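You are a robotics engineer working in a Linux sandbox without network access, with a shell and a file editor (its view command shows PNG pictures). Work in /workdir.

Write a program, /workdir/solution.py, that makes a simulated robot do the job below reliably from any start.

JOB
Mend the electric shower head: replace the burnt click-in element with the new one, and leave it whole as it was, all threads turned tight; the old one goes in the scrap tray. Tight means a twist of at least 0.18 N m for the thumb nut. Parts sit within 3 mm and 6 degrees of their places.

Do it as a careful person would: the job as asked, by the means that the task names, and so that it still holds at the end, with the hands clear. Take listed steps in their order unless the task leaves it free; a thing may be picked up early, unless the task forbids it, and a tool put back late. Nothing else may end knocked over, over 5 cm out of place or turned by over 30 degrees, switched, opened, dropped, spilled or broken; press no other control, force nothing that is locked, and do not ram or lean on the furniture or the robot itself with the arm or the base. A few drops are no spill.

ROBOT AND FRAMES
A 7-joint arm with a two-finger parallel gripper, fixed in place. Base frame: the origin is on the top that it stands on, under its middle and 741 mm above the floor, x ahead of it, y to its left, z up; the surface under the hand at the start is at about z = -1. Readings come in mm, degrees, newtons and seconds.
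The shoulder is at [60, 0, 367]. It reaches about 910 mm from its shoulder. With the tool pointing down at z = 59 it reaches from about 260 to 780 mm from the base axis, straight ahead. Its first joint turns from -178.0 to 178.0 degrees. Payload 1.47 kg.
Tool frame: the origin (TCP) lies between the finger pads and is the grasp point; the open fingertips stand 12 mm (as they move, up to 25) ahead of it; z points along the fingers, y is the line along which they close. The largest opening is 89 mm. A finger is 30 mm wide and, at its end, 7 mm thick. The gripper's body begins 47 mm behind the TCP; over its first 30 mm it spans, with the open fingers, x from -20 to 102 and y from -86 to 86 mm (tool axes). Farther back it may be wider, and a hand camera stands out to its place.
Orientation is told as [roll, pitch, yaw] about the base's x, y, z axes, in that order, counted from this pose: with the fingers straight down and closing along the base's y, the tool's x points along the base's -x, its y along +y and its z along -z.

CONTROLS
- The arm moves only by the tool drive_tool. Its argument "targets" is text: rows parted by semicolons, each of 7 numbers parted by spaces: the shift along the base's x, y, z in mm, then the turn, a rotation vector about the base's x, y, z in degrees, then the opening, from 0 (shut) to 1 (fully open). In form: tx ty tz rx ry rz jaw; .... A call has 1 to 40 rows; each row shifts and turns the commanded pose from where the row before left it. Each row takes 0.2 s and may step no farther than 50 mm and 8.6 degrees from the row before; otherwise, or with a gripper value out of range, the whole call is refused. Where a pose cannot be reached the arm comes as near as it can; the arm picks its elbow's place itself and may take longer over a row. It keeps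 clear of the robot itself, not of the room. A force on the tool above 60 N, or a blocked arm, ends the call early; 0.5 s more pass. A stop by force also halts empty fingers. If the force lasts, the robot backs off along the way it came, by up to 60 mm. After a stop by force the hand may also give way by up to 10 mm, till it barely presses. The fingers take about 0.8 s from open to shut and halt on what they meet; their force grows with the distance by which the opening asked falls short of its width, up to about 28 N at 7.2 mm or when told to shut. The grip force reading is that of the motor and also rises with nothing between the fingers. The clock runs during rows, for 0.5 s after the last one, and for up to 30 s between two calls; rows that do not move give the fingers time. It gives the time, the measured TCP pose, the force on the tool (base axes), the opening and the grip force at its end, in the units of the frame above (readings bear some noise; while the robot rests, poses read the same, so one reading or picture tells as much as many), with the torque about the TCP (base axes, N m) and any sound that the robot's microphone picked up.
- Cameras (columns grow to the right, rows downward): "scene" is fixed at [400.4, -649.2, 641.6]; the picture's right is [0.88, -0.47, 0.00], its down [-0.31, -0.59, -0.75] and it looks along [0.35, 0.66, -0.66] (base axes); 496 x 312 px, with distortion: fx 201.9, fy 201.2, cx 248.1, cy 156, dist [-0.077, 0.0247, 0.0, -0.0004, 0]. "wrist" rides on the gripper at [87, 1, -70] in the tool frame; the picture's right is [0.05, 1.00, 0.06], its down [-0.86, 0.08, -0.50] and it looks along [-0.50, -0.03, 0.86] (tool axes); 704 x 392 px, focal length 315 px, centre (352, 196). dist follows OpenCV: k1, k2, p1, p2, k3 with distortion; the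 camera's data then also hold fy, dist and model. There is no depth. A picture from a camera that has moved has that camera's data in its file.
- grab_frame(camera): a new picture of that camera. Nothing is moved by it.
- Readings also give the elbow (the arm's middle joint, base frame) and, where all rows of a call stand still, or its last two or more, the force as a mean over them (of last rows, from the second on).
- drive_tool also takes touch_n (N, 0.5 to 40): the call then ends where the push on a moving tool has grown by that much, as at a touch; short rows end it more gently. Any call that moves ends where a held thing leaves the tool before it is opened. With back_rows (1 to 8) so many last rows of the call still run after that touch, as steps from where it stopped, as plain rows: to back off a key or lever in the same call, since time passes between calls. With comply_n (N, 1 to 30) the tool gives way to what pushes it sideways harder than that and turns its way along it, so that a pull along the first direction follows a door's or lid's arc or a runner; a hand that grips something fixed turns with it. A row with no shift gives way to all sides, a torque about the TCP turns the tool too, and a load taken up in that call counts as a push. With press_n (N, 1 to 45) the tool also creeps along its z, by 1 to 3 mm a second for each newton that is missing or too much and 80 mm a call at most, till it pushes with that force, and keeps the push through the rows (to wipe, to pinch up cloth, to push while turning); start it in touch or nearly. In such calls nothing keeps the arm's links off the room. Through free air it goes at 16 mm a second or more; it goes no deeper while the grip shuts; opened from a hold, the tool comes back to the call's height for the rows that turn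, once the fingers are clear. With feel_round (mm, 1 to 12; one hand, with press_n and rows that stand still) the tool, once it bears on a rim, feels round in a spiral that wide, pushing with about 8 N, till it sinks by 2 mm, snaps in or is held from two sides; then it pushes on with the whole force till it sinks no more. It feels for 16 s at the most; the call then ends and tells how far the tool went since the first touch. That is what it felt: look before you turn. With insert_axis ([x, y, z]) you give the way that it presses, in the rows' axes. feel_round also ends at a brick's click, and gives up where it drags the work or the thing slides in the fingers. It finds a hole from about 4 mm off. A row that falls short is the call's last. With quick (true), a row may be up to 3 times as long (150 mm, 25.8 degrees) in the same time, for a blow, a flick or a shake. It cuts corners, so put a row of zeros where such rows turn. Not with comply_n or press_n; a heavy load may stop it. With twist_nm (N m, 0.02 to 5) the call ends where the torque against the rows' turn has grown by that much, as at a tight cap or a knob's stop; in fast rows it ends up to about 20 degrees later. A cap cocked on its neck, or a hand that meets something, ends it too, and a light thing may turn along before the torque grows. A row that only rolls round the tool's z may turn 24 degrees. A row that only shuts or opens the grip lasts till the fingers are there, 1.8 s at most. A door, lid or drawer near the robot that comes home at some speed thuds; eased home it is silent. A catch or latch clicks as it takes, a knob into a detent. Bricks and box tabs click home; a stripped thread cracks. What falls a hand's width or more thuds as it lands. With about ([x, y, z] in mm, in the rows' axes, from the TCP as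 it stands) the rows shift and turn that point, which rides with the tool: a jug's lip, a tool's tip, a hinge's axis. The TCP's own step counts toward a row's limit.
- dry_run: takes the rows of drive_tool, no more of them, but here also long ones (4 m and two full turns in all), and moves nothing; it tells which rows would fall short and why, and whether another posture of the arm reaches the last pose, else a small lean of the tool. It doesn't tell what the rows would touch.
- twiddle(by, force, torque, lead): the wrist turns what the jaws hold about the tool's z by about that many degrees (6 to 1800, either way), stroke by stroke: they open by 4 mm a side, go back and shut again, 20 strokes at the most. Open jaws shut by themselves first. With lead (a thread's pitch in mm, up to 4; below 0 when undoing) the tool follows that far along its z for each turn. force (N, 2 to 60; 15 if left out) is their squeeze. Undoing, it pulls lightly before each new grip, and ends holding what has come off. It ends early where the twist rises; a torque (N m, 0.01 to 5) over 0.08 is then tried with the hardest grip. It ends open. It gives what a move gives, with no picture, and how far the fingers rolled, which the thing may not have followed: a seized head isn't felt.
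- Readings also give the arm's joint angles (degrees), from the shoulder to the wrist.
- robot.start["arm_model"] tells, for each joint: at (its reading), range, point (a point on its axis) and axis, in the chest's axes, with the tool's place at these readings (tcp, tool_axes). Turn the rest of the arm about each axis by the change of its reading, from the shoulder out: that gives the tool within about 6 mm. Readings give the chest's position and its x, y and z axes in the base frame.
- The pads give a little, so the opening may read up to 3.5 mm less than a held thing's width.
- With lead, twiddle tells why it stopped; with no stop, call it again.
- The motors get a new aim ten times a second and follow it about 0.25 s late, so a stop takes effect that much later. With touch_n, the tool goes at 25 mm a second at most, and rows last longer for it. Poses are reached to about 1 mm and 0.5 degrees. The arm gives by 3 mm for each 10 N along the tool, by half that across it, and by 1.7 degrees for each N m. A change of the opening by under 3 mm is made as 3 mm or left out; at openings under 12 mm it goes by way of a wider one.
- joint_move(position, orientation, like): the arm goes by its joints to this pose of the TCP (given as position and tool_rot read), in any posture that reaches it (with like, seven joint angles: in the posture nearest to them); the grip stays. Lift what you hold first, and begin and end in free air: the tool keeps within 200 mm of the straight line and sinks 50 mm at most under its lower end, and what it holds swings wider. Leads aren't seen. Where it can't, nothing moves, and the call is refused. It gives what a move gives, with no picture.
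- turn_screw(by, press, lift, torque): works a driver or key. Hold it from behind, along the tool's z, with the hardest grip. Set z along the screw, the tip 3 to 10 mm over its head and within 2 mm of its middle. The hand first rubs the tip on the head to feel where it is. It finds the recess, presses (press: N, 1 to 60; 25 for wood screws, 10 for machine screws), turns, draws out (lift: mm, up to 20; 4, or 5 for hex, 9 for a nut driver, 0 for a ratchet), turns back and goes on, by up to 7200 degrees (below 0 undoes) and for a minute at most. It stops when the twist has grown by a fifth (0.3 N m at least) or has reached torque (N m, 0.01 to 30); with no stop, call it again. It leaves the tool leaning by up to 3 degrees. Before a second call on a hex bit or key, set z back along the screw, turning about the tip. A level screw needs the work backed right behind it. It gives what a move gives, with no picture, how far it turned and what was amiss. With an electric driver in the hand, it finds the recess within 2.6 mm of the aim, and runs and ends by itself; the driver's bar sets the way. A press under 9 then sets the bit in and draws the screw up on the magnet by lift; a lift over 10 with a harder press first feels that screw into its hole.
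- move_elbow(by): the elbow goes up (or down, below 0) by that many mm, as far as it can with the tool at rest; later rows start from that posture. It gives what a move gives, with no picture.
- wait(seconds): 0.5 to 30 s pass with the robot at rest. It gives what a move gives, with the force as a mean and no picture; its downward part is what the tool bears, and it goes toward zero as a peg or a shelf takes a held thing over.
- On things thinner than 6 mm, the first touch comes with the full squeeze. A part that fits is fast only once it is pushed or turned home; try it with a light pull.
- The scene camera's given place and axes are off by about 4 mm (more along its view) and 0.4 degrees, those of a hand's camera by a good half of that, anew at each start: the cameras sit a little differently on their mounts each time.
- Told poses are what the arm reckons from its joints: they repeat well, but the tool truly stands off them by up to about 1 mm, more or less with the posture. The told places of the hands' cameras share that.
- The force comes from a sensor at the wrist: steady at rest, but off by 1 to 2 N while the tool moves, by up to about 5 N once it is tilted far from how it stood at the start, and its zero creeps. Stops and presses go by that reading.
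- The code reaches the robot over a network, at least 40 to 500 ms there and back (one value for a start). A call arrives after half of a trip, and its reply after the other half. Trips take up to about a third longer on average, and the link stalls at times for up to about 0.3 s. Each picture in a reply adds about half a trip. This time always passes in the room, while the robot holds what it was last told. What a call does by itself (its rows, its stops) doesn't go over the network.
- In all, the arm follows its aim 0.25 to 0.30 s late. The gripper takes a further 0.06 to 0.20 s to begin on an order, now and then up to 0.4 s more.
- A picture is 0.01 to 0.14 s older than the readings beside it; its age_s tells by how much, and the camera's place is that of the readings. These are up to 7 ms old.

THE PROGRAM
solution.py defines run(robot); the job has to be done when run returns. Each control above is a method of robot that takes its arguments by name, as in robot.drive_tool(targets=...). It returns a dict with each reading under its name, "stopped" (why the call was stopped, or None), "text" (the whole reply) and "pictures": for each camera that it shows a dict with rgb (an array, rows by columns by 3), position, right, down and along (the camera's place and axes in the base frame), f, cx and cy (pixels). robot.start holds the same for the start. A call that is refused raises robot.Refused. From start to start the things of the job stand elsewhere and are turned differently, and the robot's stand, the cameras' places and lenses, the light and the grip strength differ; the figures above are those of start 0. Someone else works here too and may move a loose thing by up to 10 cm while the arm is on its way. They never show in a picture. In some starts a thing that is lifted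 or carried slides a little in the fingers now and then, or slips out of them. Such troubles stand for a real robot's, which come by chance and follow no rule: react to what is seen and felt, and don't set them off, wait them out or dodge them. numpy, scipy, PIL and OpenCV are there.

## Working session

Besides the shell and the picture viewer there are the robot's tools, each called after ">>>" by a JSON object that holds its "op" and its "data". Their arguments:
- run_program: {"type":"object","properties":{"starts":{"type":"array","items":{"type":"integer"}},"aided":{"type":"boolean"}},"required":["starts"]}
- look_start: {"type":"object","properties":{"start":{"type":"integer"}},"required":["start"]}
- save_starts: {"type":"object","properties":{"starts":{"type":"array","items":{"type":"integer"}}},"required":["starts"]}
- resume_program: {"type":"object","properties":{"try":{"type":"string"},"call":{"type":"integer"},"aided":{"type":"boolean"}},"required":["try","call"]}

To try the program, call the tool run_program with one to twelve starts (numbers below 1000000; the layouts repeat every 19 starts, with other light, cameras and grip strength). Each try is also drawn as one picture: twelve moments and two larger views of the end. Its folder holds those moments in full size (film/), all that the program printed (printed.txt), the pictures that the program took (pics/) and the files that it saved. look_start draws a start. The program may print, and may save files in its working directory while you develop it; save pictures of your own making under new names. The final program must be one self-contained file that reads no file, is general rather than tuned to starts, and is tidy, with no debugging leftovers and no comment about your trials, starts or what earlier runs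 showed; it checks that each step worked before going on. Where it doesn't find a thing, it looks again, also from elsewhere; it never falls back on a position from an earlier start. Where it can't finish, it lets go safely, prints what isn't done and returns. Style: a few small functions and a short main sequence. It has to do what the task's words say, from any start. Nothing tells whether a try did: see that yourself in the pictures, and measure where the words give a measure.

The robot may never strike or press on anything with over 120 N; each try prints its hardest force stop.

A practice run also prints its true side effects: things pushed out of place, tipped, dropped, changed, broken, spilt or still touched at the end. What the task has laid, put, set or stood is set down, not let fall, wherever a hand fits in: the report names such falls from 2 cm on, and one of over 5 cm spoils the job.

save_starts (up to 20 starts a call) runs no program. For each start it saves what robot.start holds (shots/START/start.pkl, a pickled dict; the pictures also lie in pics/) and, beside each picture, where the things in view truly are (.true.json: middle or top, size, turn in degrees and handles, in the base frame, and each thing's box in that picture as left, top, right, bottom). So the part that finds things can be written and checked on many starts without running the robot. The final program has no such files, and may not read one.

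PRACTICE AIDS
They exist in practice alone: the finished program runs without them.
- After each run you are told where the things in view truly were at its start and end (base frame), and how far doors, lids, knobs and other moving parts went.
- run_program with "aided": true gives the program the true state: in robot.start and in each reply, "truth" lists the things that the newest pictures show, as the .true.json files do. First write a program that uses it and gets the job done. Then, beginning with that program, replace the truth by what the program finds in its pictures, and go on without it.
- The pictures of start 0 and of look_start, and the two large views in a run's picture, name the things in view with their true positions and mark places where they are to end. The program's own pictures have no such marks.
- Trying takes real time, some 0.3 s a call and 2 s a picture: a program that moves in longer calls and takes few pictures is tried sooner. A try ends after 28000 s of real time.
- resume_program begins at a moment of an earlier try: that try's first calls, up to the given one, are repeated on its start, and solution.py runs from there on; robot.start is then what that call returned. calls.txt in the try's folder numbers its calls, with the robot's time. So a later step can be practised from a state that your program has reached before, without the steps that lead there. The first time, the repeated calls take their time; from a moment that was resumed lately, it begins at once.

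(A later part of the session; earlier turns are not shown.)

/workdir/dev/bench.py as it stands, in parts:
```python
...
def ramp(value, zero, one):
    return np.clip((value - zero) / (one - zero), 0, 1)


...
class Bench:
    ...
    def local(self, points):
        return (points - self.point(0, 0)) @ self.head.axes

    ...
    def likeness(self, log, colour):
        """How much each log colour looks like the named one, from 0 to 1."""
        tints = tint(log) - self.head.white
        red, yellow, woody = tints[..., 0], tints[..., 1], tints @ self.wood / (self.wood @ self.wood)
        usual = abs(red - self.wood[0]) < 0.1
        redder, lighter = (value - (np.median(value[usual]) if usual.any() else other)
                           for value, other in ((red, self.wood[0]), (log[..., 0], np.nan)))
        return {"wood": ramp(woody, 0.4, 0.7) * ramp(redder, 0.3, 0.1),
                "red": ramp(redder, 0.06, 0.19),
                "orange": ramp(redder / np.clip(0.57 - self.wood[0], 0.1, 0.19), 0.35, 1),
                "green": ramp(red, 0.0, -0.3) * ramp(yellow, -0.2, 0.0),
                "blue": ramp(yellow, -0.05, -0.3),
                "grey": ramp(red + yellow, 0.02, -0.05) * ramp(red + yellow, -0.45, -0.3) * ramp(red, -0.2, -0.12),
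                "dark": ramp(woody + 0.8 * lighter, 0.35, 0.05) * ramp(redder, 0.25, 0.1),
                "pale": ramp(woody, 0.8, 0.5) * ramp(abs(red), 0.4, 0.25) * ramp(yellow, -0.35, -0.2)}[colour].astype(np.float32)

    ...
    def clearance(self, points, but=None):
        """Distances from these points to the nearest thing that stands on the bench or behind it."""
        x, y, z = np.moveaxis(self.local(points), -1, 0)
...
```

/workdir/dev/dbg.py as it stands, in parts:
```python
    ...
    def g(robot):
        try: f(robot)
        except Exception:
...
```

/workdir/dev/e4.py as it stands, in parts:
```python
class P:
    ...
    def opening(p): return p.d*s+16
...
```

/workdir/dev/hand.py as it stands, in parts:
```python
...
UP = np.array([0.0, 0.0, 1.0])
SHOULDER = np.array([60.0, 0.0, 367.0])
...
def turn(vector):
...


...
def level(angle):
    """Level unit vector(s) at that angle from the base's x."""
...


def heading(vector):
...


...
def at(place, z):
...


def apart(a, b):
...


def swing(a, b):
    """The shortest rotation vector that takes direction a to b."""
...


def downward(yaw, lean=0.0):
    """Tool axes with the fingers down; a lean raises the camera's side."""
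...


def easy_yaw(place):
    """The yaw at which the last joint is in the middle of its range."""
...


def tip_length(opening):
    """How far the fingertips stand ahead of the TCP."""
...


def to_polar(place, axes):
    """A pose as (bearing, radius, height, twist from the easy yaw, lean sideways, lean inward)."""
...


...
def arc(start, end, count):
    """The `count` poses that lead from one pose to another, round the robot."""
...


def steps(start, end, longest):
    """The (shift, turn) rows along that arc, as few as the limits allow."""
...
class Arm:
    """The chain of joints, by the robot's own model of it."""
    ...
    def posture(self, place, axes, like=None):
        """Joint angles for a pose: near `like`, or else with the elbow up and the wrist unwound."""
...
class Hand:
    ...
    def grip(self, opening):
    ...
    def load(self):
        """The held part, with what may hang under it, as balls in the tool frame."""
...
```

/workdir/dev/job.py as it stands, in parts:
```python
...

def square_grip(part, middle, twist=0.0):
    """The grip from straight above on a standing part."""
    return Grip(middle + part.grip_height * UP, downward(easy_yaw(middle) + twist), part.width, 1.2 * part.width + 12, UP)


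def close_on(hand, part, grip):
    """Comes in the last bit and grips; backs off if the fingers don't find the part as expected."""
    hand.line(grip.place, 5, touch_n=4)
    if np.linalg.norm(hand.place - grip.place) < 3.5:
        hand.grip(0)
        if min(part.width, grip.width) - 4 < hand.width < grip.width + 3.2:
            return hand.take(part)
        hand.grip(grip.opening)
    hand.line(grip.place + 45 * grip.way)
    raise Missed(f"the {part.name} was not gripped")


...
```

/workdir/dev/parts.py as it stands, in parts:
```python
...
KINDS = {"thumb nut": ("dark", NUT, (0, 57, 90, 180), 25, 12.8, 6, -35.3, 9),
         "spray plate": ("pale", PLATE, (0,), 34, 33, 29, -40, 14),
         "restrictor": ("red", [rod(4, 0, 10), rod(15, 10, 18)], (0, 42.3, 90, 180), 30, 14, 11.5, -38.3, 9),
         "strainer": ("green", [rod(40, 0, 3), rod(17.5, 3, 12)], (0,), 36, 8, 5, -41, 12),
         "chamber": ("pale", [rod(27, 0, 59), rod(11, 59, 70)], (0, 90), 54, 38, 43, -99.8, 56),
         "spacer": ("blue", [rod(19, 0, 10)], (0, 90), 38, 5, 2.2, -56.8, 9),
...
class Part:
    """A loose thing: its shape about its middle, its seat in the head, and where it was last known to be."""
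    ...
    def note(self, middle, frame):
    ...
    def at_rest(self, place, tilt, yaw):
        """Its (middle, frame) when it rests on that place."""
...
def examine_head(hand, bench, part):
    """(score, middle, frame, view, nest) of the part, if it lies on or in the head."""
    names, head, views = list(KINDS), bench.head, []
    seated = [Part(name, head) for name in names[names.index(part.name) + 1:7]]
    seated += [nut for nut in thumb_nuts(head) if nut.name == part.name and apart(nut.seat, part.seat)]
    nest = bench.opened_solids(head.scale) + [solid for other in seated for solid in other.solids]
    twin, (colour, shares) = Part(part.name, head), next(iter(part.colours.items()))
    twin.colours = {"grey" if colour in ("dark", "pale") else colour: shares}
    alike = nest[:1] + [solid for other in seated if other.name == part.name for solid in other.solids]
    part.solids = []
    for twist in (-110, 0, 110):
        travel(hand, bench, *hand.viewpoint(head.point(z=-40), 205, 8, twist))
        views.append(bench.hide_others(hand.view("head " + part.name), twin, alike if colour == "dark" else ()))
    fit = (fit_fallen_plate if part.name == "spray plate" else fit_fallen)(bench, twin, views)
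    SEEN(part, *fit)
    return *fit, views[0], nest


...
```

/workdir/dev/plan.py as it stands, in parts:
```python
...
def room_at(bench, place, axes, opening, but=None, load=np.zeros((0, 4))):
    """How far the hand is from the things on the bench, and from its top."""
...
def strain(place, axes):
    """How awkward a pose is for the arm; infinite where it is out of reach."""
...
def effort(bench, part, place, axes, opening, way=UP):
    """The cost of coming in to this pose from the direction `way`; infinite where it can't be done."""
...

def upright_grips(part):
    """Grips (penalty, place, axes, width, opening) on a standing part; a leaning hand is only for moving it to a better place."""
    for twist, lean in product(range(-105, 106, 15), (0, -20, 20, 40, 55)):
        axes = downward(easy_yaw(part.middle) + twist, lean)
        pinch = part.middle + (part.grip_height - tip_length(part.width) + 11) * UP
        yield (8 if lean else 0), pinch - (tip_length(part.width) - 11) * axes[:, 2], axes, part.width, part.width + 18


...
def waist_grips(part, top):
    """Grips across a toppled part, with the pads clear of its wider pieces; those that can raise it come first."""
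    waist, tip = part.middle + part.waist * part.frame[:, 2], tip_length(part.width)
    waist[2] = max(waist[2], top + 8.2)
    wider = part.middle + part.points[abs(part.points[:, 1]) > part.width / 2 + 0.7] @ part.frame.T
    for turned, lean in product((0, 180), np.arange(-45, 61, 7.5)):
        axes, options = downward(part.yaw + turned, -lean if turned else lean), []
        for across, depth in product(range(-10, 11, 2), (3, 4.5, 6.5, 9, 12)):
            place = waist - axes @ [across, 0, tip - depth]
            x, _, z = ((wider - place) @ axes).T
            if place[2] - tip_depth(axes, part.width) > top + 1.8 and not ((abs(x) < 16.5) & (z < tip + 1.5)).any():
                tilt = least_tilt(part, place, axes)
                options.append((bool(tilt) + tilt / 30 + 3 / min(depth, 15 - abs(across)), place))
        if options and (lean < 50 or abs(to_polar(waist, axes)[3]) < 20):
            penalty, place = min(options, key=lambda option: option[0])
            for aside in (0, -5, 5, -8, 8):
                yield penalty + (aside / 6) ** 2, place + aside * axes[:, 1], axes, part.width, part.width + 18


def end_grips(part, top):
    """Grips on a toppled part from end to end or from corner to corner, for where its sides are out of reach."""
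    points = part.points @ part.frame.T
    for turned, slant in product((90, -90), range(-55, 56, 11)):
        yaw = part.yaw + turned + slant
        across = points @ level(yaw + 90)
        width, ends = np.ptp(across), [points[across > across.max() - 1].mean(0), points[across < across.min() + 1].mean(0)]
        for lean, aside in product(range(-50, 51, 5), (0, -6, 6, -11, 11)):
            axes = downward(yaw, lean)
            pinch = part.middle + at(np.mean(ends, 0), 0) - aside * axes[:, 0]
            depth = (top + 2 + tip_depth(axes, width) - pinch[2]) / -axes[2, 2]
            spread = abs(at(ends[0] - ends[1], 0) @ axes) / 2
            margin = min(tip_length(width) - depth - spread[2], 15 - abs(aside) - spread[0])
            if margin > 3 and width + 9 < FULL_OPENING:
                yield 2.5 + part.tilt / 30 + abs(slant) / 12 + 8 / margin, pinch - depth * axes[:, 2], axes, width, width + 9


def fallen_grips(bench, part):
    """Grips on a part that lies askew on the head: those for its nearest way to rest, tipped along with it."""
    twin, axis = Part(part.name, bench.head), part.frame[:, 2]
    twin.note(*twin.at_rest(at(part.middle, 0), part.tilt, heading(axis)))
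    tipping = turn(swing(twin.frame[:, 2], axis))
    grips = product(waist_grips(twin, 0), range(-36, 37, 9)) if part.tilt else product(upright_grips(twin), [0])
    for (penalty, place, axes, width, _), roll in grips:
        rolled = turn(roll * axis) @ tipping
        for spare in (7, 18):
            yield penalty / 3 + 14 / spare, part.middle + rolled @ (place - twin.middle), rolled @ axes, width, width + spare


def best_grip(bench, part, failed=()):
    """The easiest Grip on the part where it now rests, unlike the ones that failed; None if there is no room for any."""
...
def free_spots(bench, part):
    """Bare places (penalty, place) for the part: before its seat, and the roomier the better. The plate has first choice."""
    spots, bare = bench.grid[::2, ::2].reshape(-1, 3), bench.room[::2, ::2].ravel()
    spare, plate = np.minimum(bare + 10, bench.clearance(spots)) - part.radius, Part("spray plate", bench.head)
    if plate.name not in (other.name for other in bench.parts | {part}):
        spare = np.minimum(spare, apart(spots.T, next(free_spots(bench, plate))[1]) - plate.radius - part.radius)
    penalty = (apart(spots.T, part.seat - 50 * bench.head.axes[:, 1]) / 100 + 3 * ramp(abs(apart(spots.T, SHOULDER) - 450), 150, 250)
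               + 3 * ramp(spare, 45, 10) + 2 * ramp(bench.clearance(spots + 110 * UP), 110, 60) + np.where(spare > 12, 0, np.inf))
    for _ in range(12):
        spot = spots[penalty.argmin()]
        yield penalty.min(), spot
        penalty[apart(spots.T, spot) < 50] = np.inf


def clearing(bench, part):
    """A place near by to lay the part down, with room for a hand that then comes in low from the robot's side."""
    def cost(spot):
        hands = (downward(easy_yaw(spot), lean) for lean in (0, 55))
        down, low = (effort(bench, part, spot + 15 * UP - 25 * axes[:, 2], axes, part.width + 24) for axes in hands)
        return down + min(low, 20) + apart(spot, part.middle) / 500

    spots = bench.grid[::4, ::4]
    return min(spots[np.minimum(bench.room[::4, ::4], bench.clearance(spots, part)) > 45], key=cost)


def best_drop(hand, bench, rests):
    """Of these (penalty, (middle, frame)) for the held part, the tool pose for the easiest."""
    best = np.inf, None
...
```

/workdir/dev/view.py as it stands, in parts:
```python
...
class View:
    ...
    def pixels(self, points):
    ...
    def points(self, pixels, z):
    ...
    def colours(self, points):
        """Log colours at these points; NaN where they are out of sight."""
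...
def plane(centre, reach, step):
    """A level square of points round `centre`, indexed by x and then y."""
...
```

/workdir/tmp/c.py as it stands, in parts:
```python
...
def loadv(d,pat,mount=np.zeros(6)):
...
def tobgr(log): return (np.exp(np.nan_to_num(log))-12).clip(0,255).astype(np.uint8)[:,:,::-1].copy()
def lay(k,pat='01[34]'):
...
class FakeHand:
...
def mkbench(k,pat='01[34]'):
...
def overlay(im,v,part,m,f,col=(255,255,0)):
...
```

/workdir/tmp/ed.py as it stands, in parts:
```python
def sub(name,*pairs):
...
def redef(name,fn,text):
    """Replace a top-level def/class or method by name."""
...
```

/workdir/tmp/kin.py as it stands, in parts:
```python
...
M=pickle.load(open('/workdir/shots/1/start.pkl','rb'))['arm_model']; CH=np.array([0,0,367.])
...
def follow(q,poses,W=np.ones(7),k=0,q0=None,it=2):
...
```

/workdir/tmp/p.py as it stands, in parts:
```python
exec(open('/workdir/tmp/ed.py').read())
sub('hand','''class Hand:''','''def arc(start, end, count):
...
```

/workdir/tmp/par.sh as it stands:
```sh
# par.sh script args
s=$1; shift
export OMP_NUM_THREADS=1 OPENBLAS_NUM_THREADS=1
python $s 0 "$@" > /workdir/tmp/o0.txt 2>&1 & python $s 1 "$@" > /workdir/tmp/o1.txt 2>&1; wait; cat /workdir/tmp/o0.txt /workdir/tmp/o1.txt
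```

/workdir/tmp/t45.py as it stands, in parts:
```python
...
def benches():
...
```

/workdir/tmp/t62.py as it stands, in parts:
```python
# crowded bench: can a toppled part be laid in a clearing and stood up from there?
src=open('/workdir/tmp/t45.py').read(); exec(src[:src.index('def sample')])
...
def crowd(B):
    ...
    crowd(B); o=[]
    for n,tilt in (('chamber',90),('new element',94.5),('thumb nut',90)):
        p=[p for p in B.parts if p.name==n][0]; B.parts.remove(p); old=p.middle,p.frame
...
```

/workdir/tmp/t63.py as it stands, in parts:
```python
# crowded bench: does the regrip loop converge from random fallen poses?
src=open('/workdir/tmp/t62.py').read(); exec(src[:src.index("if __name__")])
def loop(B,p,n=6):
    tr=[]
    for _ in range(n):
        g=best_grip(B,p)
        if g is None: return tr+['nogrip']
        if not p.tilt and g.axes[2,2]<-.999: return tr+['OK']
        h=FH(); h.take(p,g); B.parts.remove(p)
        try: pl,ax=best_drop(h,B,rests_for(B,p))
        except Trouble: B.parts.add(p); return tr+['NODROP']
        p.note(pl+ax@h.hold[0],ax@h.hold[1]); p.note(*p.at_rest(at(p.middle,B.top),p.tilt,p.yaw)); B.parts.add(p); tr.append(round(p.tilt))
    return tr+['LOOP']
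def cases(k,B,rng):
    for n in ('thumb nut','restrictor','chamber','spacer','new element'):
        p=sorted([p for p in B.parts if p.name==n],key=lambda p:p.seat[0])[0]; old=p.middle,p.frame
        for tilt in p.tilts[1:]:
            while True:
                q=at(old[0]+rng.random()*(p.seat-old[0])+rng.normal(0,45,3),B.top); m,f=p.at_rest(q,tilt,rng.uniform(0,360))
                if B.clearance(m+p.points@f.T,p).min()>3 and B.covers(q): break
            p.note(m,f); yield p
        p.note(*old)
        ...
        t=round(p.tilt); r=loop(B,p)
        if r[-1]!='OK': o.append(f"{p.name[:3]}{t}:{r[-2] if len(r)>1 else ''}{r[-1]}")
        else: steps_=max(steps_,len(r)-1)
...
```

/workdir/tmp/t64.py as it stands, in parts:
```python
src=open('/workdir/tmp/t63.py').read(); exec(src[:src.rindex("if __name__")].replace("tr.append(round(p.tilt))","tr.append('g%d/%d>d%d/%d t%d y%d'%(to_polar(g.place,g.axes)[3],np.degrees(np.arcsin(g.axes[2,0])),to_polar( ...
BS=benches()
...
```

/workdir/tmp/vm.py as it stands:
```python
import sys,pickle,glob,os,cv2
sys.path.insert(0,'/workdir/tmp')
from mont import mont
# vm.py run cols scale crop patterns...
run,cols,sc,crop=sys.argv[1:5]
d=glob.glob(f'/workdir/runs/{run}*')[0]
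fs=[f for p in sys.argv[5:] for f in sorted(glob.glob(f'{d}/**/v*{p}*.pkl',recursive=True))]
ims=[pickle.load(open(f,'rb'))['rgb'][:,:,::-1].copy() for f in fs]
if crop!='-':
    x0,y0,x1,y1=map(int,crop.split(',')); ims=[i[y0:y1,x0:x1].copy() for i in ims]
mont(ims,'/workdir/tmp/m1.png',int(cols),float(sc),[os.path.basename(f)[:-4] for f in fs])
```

```bash
cd /workdir; sed -i "s/('thumb nut',90)):/('spacer',90),('restrictor',180)):/" tmp/t62.py; timeout 560 sh tmp/par.sh tmp/t62.py | sed "s/'//g"; cat tmp/kin.py
```

```text
7 [(chamber, 665, 1.5, 0), (new ele, 661, 1.5, 0), (spacer, 661, 1.8, 0), (restric, 665, 1.7, 90)]
9 [(chamber, 656, 2.0, 0), (new ele, 641, 1.7, 0), (spacer, 641, 2.0, 0), (restric, 662, 1.9, 90)]
11 [(chamber, 523, 1.9, 0), (new ele, 645, 1.6, 0), (spacer, 645, 1.9, 0), (restric, 645, 1.8, 90)]
13 [(chamber, 689, 1.5, 0), (new ele, 684, 1.3, 0), (spacer, 689, 1.5, 0), (restric, 684, 1.4, 90)]
15 [(chamber, 676, 1.2, 0), (new ele, 676, 1.0, 0), (spacer, 676, 1.1, 0), (restric, 676, 1.1, 90)]
17 [(chamber, 653, 1.8, 0), (new ele, 653, 1.6, 0), (spacer, 477, 1.8, 0), (restric, 653, 1.7, 90)]
0 [(chamber, 685, 1.7, 0), (new ele, 543, 1.6, 0), (spacer, 685, 1.6, 0), (restric, 619, 1.7, 90)]
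2 [(chamber, 650, 1.7, 0), (new ele, 623, 1.3, 94), (spacer, 623, 1.4, 90), (restric, 603, 1.4, 90)]
4 [(chamber, 643, 1.5, 0), (new ele, 659, 1.3, 0), (spacer, 659, 1.4, 0), (restric, 659, 1.4, 90)]
6 [(chamber, 693, 1.6, 0), (new ele, 693, 1.5, 0), (spacer, 693, 1.5, 0), (restric, 693, 1.5, 90)]
8 [(chamber, 688, 2.1, 0), (new ele, 668, 1.7, 0), (spacer, 668, 1.9, 0), (restric, 668, 1.9, 90)]
10 [(chamber, 643, 2.0, 0), (new ele, 667, 1.9, 0), (spacer, 639, 2.1, 0), (restric, 643, 2.1, 90)]
12 [(chamber, 650, 2.1, 0), (new ele, 650, 1.8, 0), (spacer, 650, 2.0, 0), (restric, 650, 1.9, 90)]
14 [(chamber, 686, 1.8, 0), (new ele, 686, 1.5, 0), (spacer, 686, 1.8, 0), (restric, 686, 1.6, 90)]
16 [(chamber, 691, 1.2, 0), (new ele, 691, 1.0, 0), (spacer, 627, 1.4, 0), (restric, 684, 1.2, 90)]
18 [(chamber, 659, 1.6, 0), (new ele, 659, 1.3, 0), (spacer, 659, 1.5, 0), (restric, 659, 1.4, 90)]
1 [(chamber, 657, 1.5, 0), (new ele, 659, 1.2, 0), (spacer, 659, 1.2, 0), (restric, 643, 1.3, 90)]
3 [(chamber, 569, 0.9, 0), (new ele, 569, 0.8, 0), (spacer, 569, 0.7, 0), (restric, 569, 0.8, 90)]
5 [(chamber, 667, 1.5, 0), (new ele, 655, 1.3, 0), (spacer, 655, 1.4, 0), (restric, 655, 1.4, 90)]
exec(open('/workdir/tmp/c.py').read())
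import re
M=pickle.load(open('/workdir/shots/1/start.pkl','rb'))['arm_model']; CH=np.array([0,0,367.])
AX=np.array(M['axis']);AX/=np.linalg.norm(AX,axis=1)[:,None];PT=np.array(M['point'])+CH;AT=np.array(M['at'])
def rot(a,t):
    t=np.radians(t);K=np.array([[0,-a[2],a[1]],[a[2],0,-a[0]],[-a[1],a[0],0]]);return np.eye(3)+np.sin(t)*K+(1-np.cos(t))*K@K
def fk(q,jac=False):
    R=np.eye(3);t=np.zeros(3);A=[];P=[]
    for i in range(7):
        A.append(R@AX[i]);P.append(R@PT[i]+t)
        Ri=rot(AX[i],q[i]-AT[i]); t=t+R@(PT[i]-Ri@PT[i]); R=R@Ri
    p=R@(np.array(M['tcp'])+CH)+t; Rt=R@np.array(M['tool_axes']).T
    if jac:
        A=np.array(A);P=np.array(P)
        return p,Rt,np.vstack([np.cross(A,p-P).T/1000,A.T]),P
    return p,Rt
def moves(f):
    o=[]
    for l in open(f):
        m=re.match(r'  m t \S+ n (\d+) (\S*) p (\S+) (\S+) (\S+) .* tw (\S+) ln (\S+) .* j((?: -?\d+){7})',l)
        if m: o.append(dict(n=int(m[1]),opt=m[2],p=np.array([float(m[i]) for i in (3,4,5)]),tw=float(m[6]),ln=float(m[7]),q=np.array(m[8].split(),float)))
    return o
def follow(q,poses,W=np.ones(7),k=0,q0=None,it=2):
    q=np.array(q,float)
    for p1,R1 in poses:
        for i in range(it):
            p,R,J,P=fk(q,True); e=np.r_[(p1-p)/1000,np.radians(turn_vector(R1@R.T))]
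            Jp=(W[:,None]*J.T)@np.linalg.inv(J@(W[:,None]*J.T)+1e-6*np.eye(6))
            q+=np.degrees(Jp@e)
            if i==0 and q0 is not None: q+=(np.eye(7)-Jp@J)@(k*(q0-q))
    return q
```

```bash
cd /workdir; cat > tmp/t65.py <<'EOF'
src=open('/workdir/tmp/t63.py').read(); exec(src[:src.rindex("if __name__")])
BS=benches(); B=BS[116]; crowd(B)
for q in B.parts: print(q.name,q.middle[:2].round(),end='; ')
p=[p for p in B.parts if p.name=='new element'][0]; B.parts.remove(p); print(B.head.centre,B.head.scale)
sp=B.grid[::4,::4]; rm=np.minimum(B.room[::4,::4],B.clearance(sp,p))
for s,r in zip(sp[rm>28],rm[rm>28]):
    ax=downward(easy_yaw(s),55); e=effort(B,p,s+15*UP-25*ax[:,2],ax,p.width+24)
    if e<np.inf:
        p.note(*p.at_rest(s,94.5,easy_yaw(s)))
        print(s.round(),round(r),round(e,1),[(round(float(g[0]),1),round(float(effort(B,p,g[1],g[2],g[4])),1)) for g in waist_grips(p,B.top) if g[0]<1.05 and abs(to_polar(*g[1:3])[3])<90])
EOF
python tmp/t65.py
```

```text
new element [607. 308.]; strainer [529. -14.]; spacer [319. 154.]; thumb nut [269. 217.]; thumb nut [586. 197.]; spray plate [360.  29.]; thumb nut [533.  87.]; restrictor [609. 120.]; scrap tray [266. 329.]; chamber [643.  34.]; [421.77 272.02 136.4 ] 1.1146966656829957
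[614. -41.  -9.] 45 1.9 [(0.5, 1.9), (0.3, inf), (1.0, inf), (1.0, inf)]
[611. -21.  -9.] 34 5.5 [(0.5, inf), (0.3, inf), (1.0, inf), (1.0, inf)]
[595.  77.  -9.] 30 4.3 [(0.5, inf), (0.3, inf), (1.0, inf), (1.0, inf)]
[634. -38.  -9.] 43 3.3 [(0.5, 9.6), (0.3, inf), (1.0, inf), (1.0, inf)]
[665. 149.  -9.] 48 5.6 [(0.5, inf), (0.3, 10.7), (1.0, inf), (1.0, 6.3)]
[770. 126.  -9.] 116 5.1 [(0.5, 2.0), (0.3, inf), (1.0, inf), (1.0, inf)]
[789. 129.  -9.] 107 2.2 [(0.5, 1.7), (0.3, 3.8), (1.0, 9.8), (1.0, 3.9)]
[812. 113.  -9.] 81 3.1 [(0.5, 1.8), (0.3, 2.8), (1.0, 2.4), (1.0, 3.7)]
[809. 132.  -9.] 97 2.0 [(0.5, 1.5), (0.3, 2.9), (1.0, 3.9), (1.0, 2.4)]
[806. 152.  -9.] 114 6.4 [(0.5, 1.9), (0.3, inf), (1.0, inf), (1.0, inf)]
[839.  76.  -9.] 36 2.2 [(0.5, 1.5), (0.3, inf), (1.0, inf), (1.0, inf)]
[835.  96.  -9.] 53 1.9 [(0.5, 1.5), (0.3, inf), (1.0, inf), (1.0, inf)]
[832. 116.  -9.] 69 1.8 [(0.5, 1.5), (0.3, inf), (1.0, inf), (1.0, inf)]
[829. 135.  -9.] 87 1.8 [(0.5, 1.5), (0.3, inf), (1.0, inf), (1.0, inf)]
[826. 155.  -9.] 105 2.3 [(0.5, 1.5), (0.3, 6.7), (1.0, inf), (1.0, 6.3)]
[855.  99.  -9.] 43 6.9 [(0.5, 3.0), (0.3, inf), (1.0, inf), (1.0, inf)]
[852. 119.  -9.] 60 5.8 [(0.5, 2.8), (0.3, inf), (1.0, inf), (1.0, inf)]
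[849. 139.  -9.] 78 3.5 [(0.5, 2.2), (0.3, inf), (1.0, inf), (1.0, inf)]
[845. 158.  -9.] 96 2.5 [(0.5, 1.9), (0.3, inf), (1.0, inf), (1.0, inf)]
[842. 178.  -9.] 114 2.4 [(0.5, 1.8), (0.3, inf), (1.0, inf), (1.0, inf)]
[839. 198.  -9.] 122 4.0 [(0.5, 2.0), (0.3, inf), (1.0, inf), (1.0, inf)]
[865. 162.  -9.] 87 8.2 [(0.5, 2.6), (0.3, inf), (1.0, inf), (1.0, inf)]
[862. 181.  -9.] 105 2.9 [(0.5, 2.2), (0.3, inf), (1.0, inf), (1.0, inf)]
[859. 201.  -9.] 103 2.9 [(0.5, 2.1), (0.3, inf), (1.0, inf), (1.0, inf)]
[856. 221.  -9.] 96 4.4 [(0.5, 2.3), (0.3, inf), (1.0, inf), (1.0, inf)]
[882. 185.  -9.] 92 4.0 [(0.5, 2.5), (0.3, inf), (1.0, inf), (1.0, inf)]
[879. 204.  -9.] 85 2.7 [(0.5, 2.4), (0.3, inf), (1.0, 8.7), (1.0, inf)]
[875. 224.  -9.] 78 2.8 [(0.5, 2.3), (0.3, inf), (1.0, inf), (1.0, inf)]
[872. 244.  -9.] 70 3.1 [(0.5, 2.4), (0.3, inf), (1.0, inf), (1.0, inf)]
[869. 264.  -9.] 63 3.1 [(0.5, inf), (0.3, inf), (1.0, inf), (1.0, inf)]
[866. 283.  -9.] 56 3.1 [(0.5, inf), (0.3, inf), (1.0, inf), (1.0, inf)]
```

```bash
cd /workdir; cat > tmp/e.py <<'EOF'
exec(open('/workdir/tmp/ed.py').read())
redef('plan','clearing','''
def clearing(bench, part):
    """A place near by to lay the part down, with room for a hand that then comes in low from the robot's side."""
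    def coming(spot, lean, short):
        axes = downward(easy_yaw(spot), lean)
        return effort(bench, part, spot + short * level(easy_yaw(spot)) + 15 * UP - 25 * axes[:, 2], axes, part.width + 24)

    def cost(spot):
        return coming(spot, 0, 0) + min(coming(spot, 55, -5) + coming(spot, 55, 12), 30) + apart(spot, part.middle) / 500

    spots = bench.grid[::4, ::4]
    return min(spots[np.minimum(bench.room[::4, ::4], bench.clearance(spots, part)) > 45], key=cost)
''')
sub('plan','options.append((bool(tilt) + tilt / 30 + 3 / min(depth, 15 - abs(across)), place))',
'options.append((bool(tilt) + tilt / 30 + 2.5 * (tilt == part.tilt) + 3 / min(depth, 15 - abs(across)), place))',
'yield 2.5 + part.tilt / 30 +','yield 5 + part.tilt / 30 +')
EOF
python tmp/e.py;  timeout 560 sh tmp/par.sh tmp/t62.py | sed "s/'//g; s/[a-z ]*, \([0-9]*\), [0-9.]*,/\1/g" | tr '\n' ' '
```

```text
7 [(665 0), (665 0), (661 0), (665 90)] 9 [(656 0), (641 0), (641 0), (662 90)] 11 [(523 0), (647 0), (647 0), (647 90)] 13 [(689 0), (704 0), (704 0), (704 90)] 15 [(348 90), (676 0), (285 90), (271 180)] 17 [(673 0), (653 0), (477 0), (653 90)] 0 [(685 0), (543 0), (685 0), (685 90)] 2 [(650 0), (654 94), (346 90), (583 90)] 4 [(643 0), (643 0), (643 0), (643 90)] 6 [(693 0), (703 0), (693 0), (693 90)] 8 [(688 0), (688 0), (688 0), (688 90)] 10 [(643 0), (639 0), (639 0), (643 90)] 12 [(650 0), (650 0), (650 0), (650 90)] 14 [(686 0), (686 0), (706 0), (686 90)] 16 [(710 0), (710 0), (634 0), (684 90)] 18 [(659 0), (659 0), (659 0), (659 90)] 1 [(659 0), (659 0), (659 0), (643 90)] 3 [(306 90), (529 0), (569 0), (509 90)] 5 [(667 0), (660 0), (655 0), (655 90)] 
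```

```bash
cd /workdir; cat > tmp/e.py <<'EOF'
exec(open('/workdir/tmp/ed.py').read())
redef('plan','clearing','''
def clearing(bench, part):
    """A place to lay the part down, tilted toward the robot, with room for the grips that raise it."""
    def cost(spot):
        turned = turn(heading(spot - SHOULDER) * UP)
        raising = (effort(bench, part, spot + turned @ (place - ahead), turned @ axes, opening) for _, place, axes, _, opening in grips)
        laying = effort(bench, part, spot + 32 * UP, downward(easy_yaw(spot)), part.width + 18)
        return laying + min(20, *raising) + apart(spot, part.middle) / 500

    twin, ahead, spots = Part(part.name, bench.head), 600 * level(0), bench.grid[::4, ::4]
    twin.note(*twin.at_rest(ahead, part.tilt, 180))
    grips = sorted(waist_grips(twin, 0), key=lambda grip: grip[0] + strain(*grip[1:3]))[:4]
    return min(spots[np.minimum(bench.room[::4, ::4], bench.clearance(spots, part)) > part.half + 18], key=cost)
''')
EOF
python tmp/e.py;  timeout 560 sh tmp/par.sh tmp/t62.py | sed "s/'//g; s/[a-z ]*, \([0-9]*\), \([0-9]*\)[0-9.]*,/\1 \2s/g" | tr '\n' ' '
```

```text
7 [(274 3s 90), (661 3s 0), (661 8s 0), (610 7s 90)] 9 [(656 5s 0), (660 5s 0), (372 10s 90), (642 9s 90)] 11 [(447 4s 0), (567 5s 94), (632 9s 90), (664 8s 180)] 13 [(311 2s 90), (683 3s 94), (349 6s 90), (257 5s 180)] 15 [(321 2s 90), (631 2s 94), (286 6s 90), (302 5s 180)] 17 [(653 3s 0), (657 5s 0), (452 9s 0), (386 7s 180)] 0 [(480 3s 0), (524 4s 0), (653 8s 90), (656 6s 180)] 2 [(650 3s 0), (654 3s 94), (647 7s 90), (647 6s 180)] 4 [(326 3s 90), (305 3s 94), (659 7s 0), (305 6s 180)] 6 [(279 4s 90), (614 5s 94), (414 8s 90), (404 7s 180)] 8 [(651 4s 0), (657 4s 0), (270 9s 90), (337 8s 180)] 10 [(385 4s 0), (658 5s 0), (274 10s 90), (591 9s 90)] 12 [(612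 4s 90), (634 5s 0), (638 9s 0), (654 8s 90)] 14 [(650 3s 0), (266 3s 94), (658 7s 0), (653 6s 90)] 16 [(652 2s 90), (661 2s 0), (653 7s 0), (569 6s 90)] 18 [(314 3s 90), (626 4s 94), (659 8s 90), (652 6s 180)] 1 [(654 2s 0), (659 2s 0), (541 5s 0), (646 4s 90)] 3 [(306 2s 90), (567 2s 94), (552 5s 0), (450 5s 180)] 5 [(648 2s 0), (657 3s 94), (417 6s 90), (655 5s 90)] 
```

```bash
cd /workdir; cat > tmp/t65.py <<'EOF'
src=open('/workdir/tmp/t63.py').read(); exec(src[:src.rindex("if __name__")])
BS=benches(); B=BS[118]; crowd(B)
for n,t in (('new element',94.5),('chamber',90),('spacer',90),('restrictor',180)):
    twin=Part(n,B.head); ahead=600*level(0); twin.note(*twin.at_rest(ahead,t,180))
    print(n,twin.tilt,[(round(float(g[0]),1),round(float(strain(*g[1:3])),1),round(np.degrees(np.arcsin(g[2][2,0]))),(g[1]-ahead).round()) for g in sorted(waist_grips(twin, 0), key=lambda grip: grip[0] + strain(*grip[1:3]))[:4]])
EOF
python tmp/t65.py; grep -n "s=clearing" tmp/t62.py
```

```text
new element 94.5 [(0.5, 0.8, 53, array([-12.,  -0.,  32.])), (0.4, 1.0, 60, array([-12.,  -0.,  29.])), (1.2, 0.8, 53, array([-12.,   5.,  32.])), (1.2, 0.8, 53, array([-12.,  -5.,  32.]))]
chamber 90 [(0.3, 0.4, 38, array([-14.,  -0.,  37.])), (0.2, 0.6, 45, array([-9., -0., 38.])), (0.2, 0.8, 53, array([-10.,  -0.,  37.])), (0.2, 1.0, 60, array([-11.,  -0.,  36.]))]
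spacer 90 [(0.7, 0.8, 53, array([-18.,  -0.,  30.])), (0.7, 1.0, 60, array([-18.,  -0.,  29.])), (1.4, 0.8, 53, array([-18.,   5.,  30.])), (1.4, 0.8, 53, array([-18.,  -5.,  30.]))]
restrictor 180 [(5.0, 0.8, 53, array([-11.,  -0.,  30.])), (5.0, 1.0, 60, array([-14.,  -0.,  28.])), (5.7, 0.8, 53, array([-11.,   5.,  30.])), (5.7, 0.8, 53, array([-11.,  -5.,  30.]))]
18:        t0=time.time(); s=clearing(B,p); t1=time.time()-t0
```

```bash
cd /workdir; sed -i 's/t0=time.time(); s=clearing(B,p)/p.tilt=tilt; t0=time.time(); s=clearing(B,p)/' tmp/t62.py; timeout 560 sh tmp/par.sh tmp/t62.py | sed "s/'//g; s/[a-z ]*, \([0-9]*\), \([0-9]*\)[0-9.]*,/\1/g" | tr '\n' ' '
```

```text
7 [(665 0), (658 0), (654 0), (649 90)] 9 [(656 0), (620 0), (641 0), (642 90)] 11 [(466 0), (645 0), (645 0), (635 90)] 13 [(707 0), (684 0), (534 0), (684 90)] 15 [(378 0), (676 0), (673 0), (665 90)] 17 [(673 0), (657 0), (489 0), (657 90)] 0 [(480 0), (543 0), (672 0), (619 90)] 2 [(650 0), (701 0), (542 0), (542 90)] 4 [(425 0), (659 0), (659 0), (659 90)] 6 [(654 0), (660 0), (667 0), (660 90)] 8 [(651 0), (668 0), (659 0), (654 90)] 10 [(459 0), (658 0), (654 0), (629 90)] 12 [(650 0), (634 0), (658 0), (654 90)] 14 [(650 0), (675 0), (658 0), (667 90)] 16 [(661 0), (641 0), (632 0), (605 90)] 18 [(678 0), (659 0), (659 0), (659 90)] 1 [(653 0), (651 0), (656 0), (643 90)] 3 [(383 0), (569 0), (533 0), (513 90)] 5 [(659 0), (641 0), (655 0), (635 90)] 
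```

```bash
cd /workdir
cat > tmp/t67.py <<'EOF'
src=open('/workdir/tmp/t63.py').read(); PAIRS=[]
exec(src[:src.rindex("if __name__")].replace("tr.append(round(p.tilt))","tr.append(round(p.tilt)); PAIRS.append((g,pl,ax))"))
for k,B in sorted(benches().items())[int(sys.argv[1])::2]:
    crowd(B); o=[]; steps_=0
    for p in cases(k,B,np.random.default_rng(k+int(sys.argv[2]))):
        t=round(p.tilt); r=loop(B,p,8)
        if r[-1]!='OK': o.append(f"{p.name[:3]}{t}:{r[-2] if len(r)>1 else ''}{r[-1]}")
        else: steps_=max(steps_,len(r)-1)
    print(k,k%19,'max',steps_,*o,flush=True)
    pickle.dump([(tuple(g),a,b) for g,a,b in PAIRS],open(f'/workdir/tmp/pairs{sys.argv[1]}.pkl','wb'))
EOF
sh tmp/par.sh tmp/t67.py 1000
```

```text
Still running in the background as job /tmp/bash_jobs.1000/3bd536e6d3c7 (pid 15176).
```

```bash
cd /workdir; cat tmp/o0.txt tmp/o1.txt; cat > tmp/t68.py <<'EOF'
exec(open('/workdir/tmp/kin.py').read())
st=pickle.load(open('/workdir/shots/1/start.pkl','rb')); A=Arm(st); RG=np.array(M['range'])
P=sum((pickle.load(open(f'/workdir/tmp/pairs{i}.pkl','rb')) for i in (0,1)),[])
def lean(a): return np.degrees(np.arcsin(a[2,0]))
def check(way):
    q=A.posture(*way[0]); worst=0; jump=0
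    for a,b in zip(way,way[1:]):
        for pose in arc(a,b,2*len(steps(a,b,14))):
            q1=follow(q,[pose]); jump=max(jump,abs(q1-q).max()); q=q1
            worst=max(worst,(q-RG[:,1]).max(),(RG[:,0]-q).max())
    return worst,jump,q
if __name__=='__main__':
  bad=0
  for g,pl,ax in P:
    a=(g[0]+45*g[4],g[1]); b=(pl+16*UP,ax)
    w,j,q=check([a,(at(a[0],130),a[1]),(at(b[0],130),b[1]),b])
    if w>0 or j>25:
        bad+=1
        if bad<25: print('r%d tw%d ln%d -> r%d tw%d ln%d'%(to_polar(*a)[1],to_polar(*a)[3],lean(a[1]),to_polar(*b)[1],to_polar(*b)[3],lean(ax)),round(w),round(j),q.round())
  print(bad,len(P))
EOF
timeout 500 python tmp/t68.py
```

```text
102 7 max 4
104 9 max 4
106 11 max 6
108 13 max 4 new32:0LOOP
110 15 max 4 res42:nogrip
112 17 max 5 thu57:nogrip
114 0 max 5
103 8 max 3 spa90:nogrip
105 10 max 4 thu180:nogrip new94:nogrip
107 12 max 5 thu57:nogrip
109 14 max 3
111 16 max 4 thu57:nogrip thu90:nogrip
113 18 max 5
115 1 max 4
117 3 max 4
r297 tw-8 ln14 -> r337 tw35 ln-41 0 39 [ 27.  48.  39. 117. -45.  77.   8.]
r244 tw-7 ln-7 -> r265 tw131 ln25 0 5 [  -7.   21.  -16.  150.   40.   37. -175.]
r255 tw40 ln14 -> r687 tw-89 ln-32 1 83 [ 170.  -78. -161.   46.   15.   65.   70.]
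r665 tw88 ln-29 -> r292 tw71 ln60 5 3 [-100.   38.    7.  144.   71.   55. -180.]
r345 tw-126 ln0 -> r364 tw42 ln57 3 8 [  55.   34.  -16.  150.  115.   66. -178.]
r346 tw10 ln14 -> r347 tw47 ln-42 0 34 [ 29.  49.  43. 118. -53.  79.   5.]
r360 tw133 ln-40 -> r671 tw93 ln-40 15210 15515 [ -3944.   7307.   1854. -15133.    -91.   6568.    642.]
r312 tw-71 ln-37 -> r371 tw-48 ln52 1 24 [   0.   33.    9.  146. -110.   57.  176.]
r339 tw21 ln37 -> r634 tw90 ln37 4378 6199 [-4533.  1326.  -945. -2186.  4037. -2429.  2061.]
r316 tw106 ln22 -> r574 tw15 ln54 3 5 [ -17.   43.   12.  118.  154.   33. -178.]
r649 tw47 ln-22 -> r306 tw3 ln9 0 27 [-25.  20.  -8. 152. 108.   1. -95.]
r275 tw52 ln14 -> r516 tw-38 ln-42 18 9 [-54.  72.  39.  67. -15.  86.  40.]
12 309
```

```bash
cd /workdir; cat tmp/o0.txt tmp/o1.txt | grep -E "^(116|118|120|119)"; cat > tmp/t64.py <<'EOF'
src=open('/workdir/tmp/t63.py').read(); exec(src[:src.rindex("if __name__")].replace("tr.append(round(p.tilt))","tr.append('g%d/%d>d%d/%d t%d %s'%(to_polar(g.place,g.axes)[3],np.degrees(np.arcsin(g.axes[2,0])),to_polar(pl,ax)[3],np.degrees(np.arcsin(ax[2,0])),p.tilt,B.local(p.middle)[:2].round()))"))
BS=benches(); k=108; B=BS[k]; crowd(B)
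for p in cases(k,B,np.random.default_rng(k+1000)):
    if p.tilt==32:
        print(loop(B,p,4),p.middle,apart(p.middle,SHOULDER)); print([round(float(effort(B,p,g[1],g[2],g[4])),1) for g in upright_grips(p) if g[0]==0])
EOF
python tmp/t64.py
```

```text
116 2 max 4
119 5 max 4
['g-32/7>d-55/-24 t0 [  50. -130.]', 'g-44/-19>d-44/-20 t0 [  50. -130.]', 'g-44/-19>d-44/-20 t0 [  50. -130.]', 'g-44/-19>d-44/-20 t0 [  50. -130.]', 'LOOP'] [588.16 259.77  22.79] 588.5868794682378
[inf, inf, inf, inf, inf, inf, inf, inf, inf, inf, inf, inf, inf, inf, inf]
```

```bash
cd /workdir; cat > tmp/e.py <<'EOF'
exec(open('/workdir/tmp/ed.py').read())
src=open('/workdir/dev/job.py').read()
i=src.index('def square_grip'); j=src.index('def close_on')
sq=src[i:j]
sub('job',sq,'')
sub('plan','def upright_grips(part):',sq+'def upright_grips(part):',
'''        yield penalty.min(), spot
''','''        grips = (square_grip(part, spot + part.half * UP, twist) for twist in range(-90, 91, 30))
        if any(effort(bench, part, grip.place, grip.axes, part.width + 18) < 6 for grip in grips):
            yield penalty.min(), spot
''')
EOF
python tmp/e.py; ls runs/050_start4/*head* runs/041_start117/v0[45]* | cut -d/ -f3 | head -30 | tr '\n' ' '; python tmp/vm.py 050_start4 3 0.6 - v048 v049 v050
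```

```text
v040_parked_burnt_element.pkl v041_look_scrap_tray.pkl v042_look_new_element.pkl v043_hover_new_element.pkl v044_look_new_element.pkl v045_look_new_element.pkl v046_look_new_element.pkl v047_wide_new_element.pkl v048_look_new_element.pkl v049_look_new_element.pkl v050_look_new_element.pkl v051_wide_new_element.pkl v052_look_new_element.pkl v053_wide_new_element.pkl v054_wide_new_element.pkl v055_look_new_element.pkl v056_look_new_element.pkl v057_look_new_element.pkl v058_wide_new_element.pkl v059_look_new_element.pkl head.pkl v024_head_thumb_nut.pkl v025_head_thumb_nut.pkl v026_head_thumb_nut.pkl v048_head_burnt_element.pkl v049_head_burnt_element.pkl v050_head_burnt_element.pkl v087_head_burnt_element.pkl v088_head_burnt_element.pkl v089_head_burnt_element.pkl Traceback (most recent call last):
  File "/workdir/tmp/vm.py", line 11, in <module>
    mont(ims,'/workdir/tmp/m1.png',int(cols),float(sc),[os.path.basename(f)[:-4] for f in fs])
    ~~~~^^^^^^^^^^^^^^^^^^^^^^^^^^^^^^^^^^^^^^^^^^^^^^^^^^^^^^^^^^^^^^^^^^^^^^^^^^^^^^^^^^^^^^
  File "/workdir/tmp/mont.py", line 9, in mont
    h=max(i.shape[0] for i in ims);w=max(i.shape[1] for i in ims)
ValueError: max() iterable argument is empty
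```

```bash
cd /workdir; cat > tmp/t69.py <<'EOF'
exec(open('/workdir/tmp/c.py').read())
B,V=mkbench(4,'050'); H=B.head
vs=loadv(B.d,'head_burnt',B.mount)[:3]
G=plane(at(H.centre,48),130,1.0)
top=[tobgr(v.colours(G)) for v in vs]
bot=[cv2.cvtColor((255*np.nan_to_num(B.likeness(v.colours(G),'grey'))).astype(np.uint8),cv2.COLOR_GRAY2BGR) for v in vs]
cv2.imwrite('/workdir/tmp/m1.png',np.vstack([np.hstack(top),np.hstack(bot)]))
EOF
python tmp/t69.py
```

```text
(no output)
```

View /workdir/tmp/m1.png

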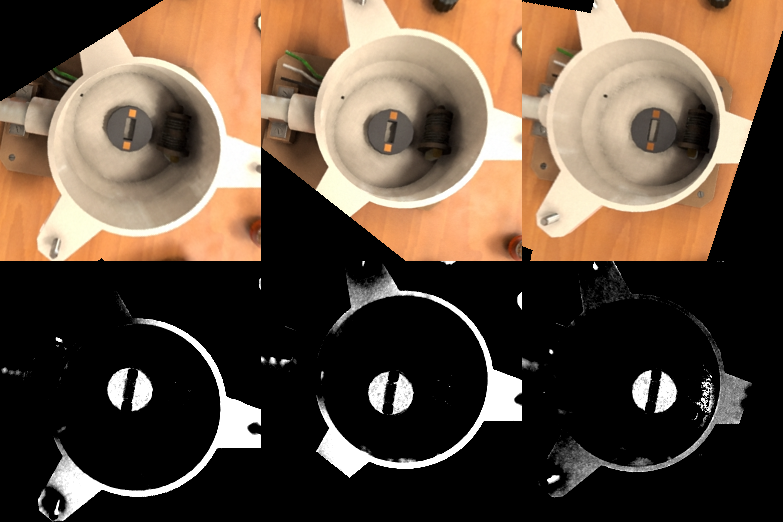

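```bash
cd /workdir; cat > tmp/t70.py <<'EOF'
exec(open('/workdir/tmp/c.py').read())
d,H,mount=lay(4,'050')
f=sorted(glob.glob(d+'/v*parked_spacer*'))[0]; p=pickle.load(open(f,'rb')); v=loadv(d,'parked_spacer',mount)[0]
pl,ax=p['tool']; print(p['width'],tip_length(p['width']))
im=cv2.resize((255*(p['rgb'][:,:,::-1]/255.)**.55).astype(np.uint8),None,fx=1.6,fy=1.6,interpolation=cv2.INTER_CUBIC)
tip=tip_length(p['width']); h=p['width']/2
for up in (0,20,30,40,50,60):
    for y in (0,10,20,30):
        for s in (-1,1):
            q=(v.pixels(pl+ax@np.array([15,s*(h+y),tip-up]))*1.6).astype(int); cv2.circle(im,tuple(map(int,q)),2,(0,255,0),-1)
            if y==30 and s==1: cv2.putText(im,str(up),(int(q[0])+5,int(q[1])),0,.45,(255,0,0),1)
cv2.imwrite('/workdir/tmp/m1.png',im[250:])
EOF
python tmp/t70.py
```

```text
54.4 22.684
```

View /workdir/tmp/m1.png

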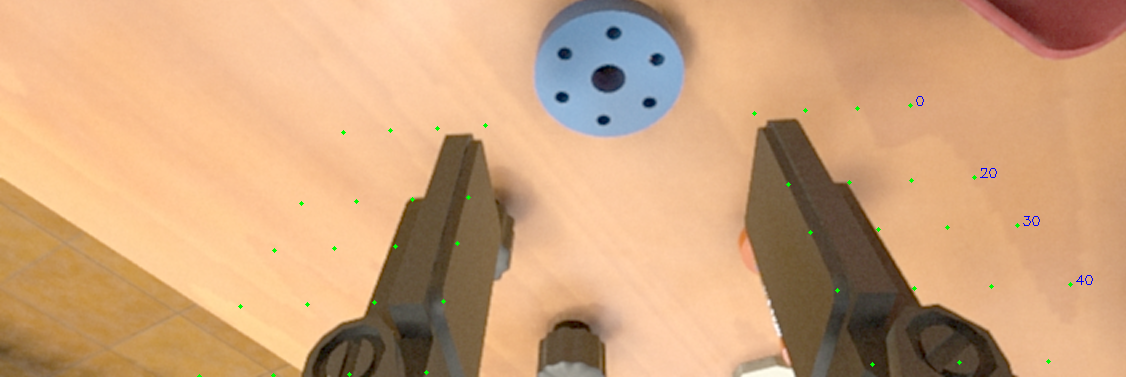

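```bash
cd /workdir; cat > tmp/e.py <<'EOF'
exec(open('/workdir/tmp/ed.py').read())
redef('plan','fallen_grips','''
def face_grips(part):
    """Shallow grips on the upper edges of a toppled part's two end faces."""
    body = part.points[apart(part.points.T, (0, 0)) > part.width / 2 - 1, 2]
    axes = np.column_stack([part.frame[:, 1], part.frame[:, 2], part.frame[:, 0]])
    for side, depth, aside in product((1, -1), (3, 4, 5, 6.5), range(-9, 10, 3)):
        place = part.middle + axes @ [aside, (body.min() + body.max()) / 2, depth - part.width / 2 - tip_length(np.ptp(body))]
        yield 6 + 90 / depth + aside ** 2 / 6, place, axes * [side, side, 1], np.ptp(body), np.ptp(body) + 9


def fallen_grips(bench, part):
    """Grips on a part that lies askew on the head: those for its nearest way to rest, tipped along with it."""
    twin, axis = Part(part.name, bench.head), part.frame[:, 2]
    twin.note(*twin.at_rest(at(part.middle, 0), part.tilt, heading(axis)))
    tipping = turn(swing(twin.frame[:, 2], axis))
    grips = chain(waist_grips(twin, 0), face_grips(twin) if 80 < part.tilt < 100 else ()) if part.tilt else upright_grips(twin)
    for (penalty, place, axes, width, _), roll in product(grips, range(-36, 37, 9) if part.tilt else [0]):
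        rolled = turn(roll * axis) @ tipping
        for spare in (7, 18):
            yield penalty / 3 + 14 / spare, part.middle + rolled @ (place - twin.middle), rolled @ axes, width, width + spare
''')
sub('bench','''                "dark": ramp''','''                "black": ramp(np.nanpercentile(log[..., 1], 90) - log[..., 1], 0.9, 1.4),
                "dark": ramp''')
sub('parts','''twin.colours = {"grey" if colour in ("dark", "pale") else colour: shares}''','''twin.colours = {{"dark": "black", "pale": "grey"}.get(colour, colour): shares}''',
'''twin, alike if colour == "dark" else ()))''','''twin, alike if colour in ("dark", "orange") else ()))''')
EOF
python tmp/e.py; cat > tmp/t71.py <<'EOF'
exec(open('/workdir/tmp/c.py').read())
SEEN=lambda *a: None; travel=lambda *a: None
def headfit(run,k,name,tag,first=0,show=True):
    B,V=mkbench(k,run); H=B.head
    vs=loadv(B.d,'head_'+tag,B.mount)[first:first+3]; h=FakeHand(vs); h.viewpoint=lambda *a:(0,0)
    for t in {(t['name'],tuple(t['centre'])):t for v in vs for t in v.truth if 'centre' in t and t['name']!='leaflet'}.values():
        n=[n for n in KINDS if n.split()[-1] in t['name'] and (n.split()[-1]!='element' or n.split()[0] in t['name'])][0]
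        if apart(t['centre'],H.centre)>110: q=Part(n,H); q.note(np.array(t['centre'],float),turn(t['yaw']*UP)); B.parts.add(q)
    p=Part(name,H); B.parts.add(p); s,m,f,_,nest=examine_head(h,B,p); p.note(m,f); p.nest=nest
    ts=[t for v in vs for t in v.truth if name.split()[0] in t['name']]; t=min(ts,key=lambda t:apart(t['centre'],H.centre))
    print(run,k,name,round(float(s),2),'err',m-t['centre'],'tilt',round(np.degrees(np.arccos(f[2,2]))),t['tilt'],'r',round(apart(m,H.centre)),'s',round(H.scale,2))
    ims=[]
    for v in vs:
        im=pickle.load(open(v.name,'rb'))['rgb'][:,:,::-1].copy(); overlay(im,v,p,m,f); x,y=v.pixels(np.array(t['centre'],float)).astype(int); x=np.clip(x,75,629); y=np.clip(y,75,317)
        ims.append(cv2.resize(im[y-75:y+75,x-75:x+75],None,fx=1.5,fy=1.5))
    return B,p,np.hstack(ims)
def tell(B,p):
    t0=time.time(); g=best_grip(B,p)
    if g: print('  grip',(g.place-p.middle)@g.axes,'depth %.1f'%((g.place-p.middle)@g.axes[:,2]+tip_length(g.width)+p.width/2),to_polar(g.place,g.axes)[3:].round(),g.width.round(),g.opening.round(),g.way,np.round(room_at(B,g.place,g.axes,g.opening,p),1),round(time.time()-t0))
if __name__=='__main__':
    B,p,im=headfit('050',4,'burnt element','burnt'); cv2.imwrite('/workdir/tmp/m1.png',im); tell(B,p)
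EOF
python tmp/t71.py
```

```text
050 4 burnt element 0.84 err [-13.92   4.88   3.43] tilt 33 94 r 51 s 1.1
grip cost burnt element 4.866524473520622
  grip [  7.34  -8.   -17.43] depth 20.8 [ 48.  16. -14.] 25.0 43.0 [-0.34 -0.13  0.93] [ 6.2 42.6] 5
```

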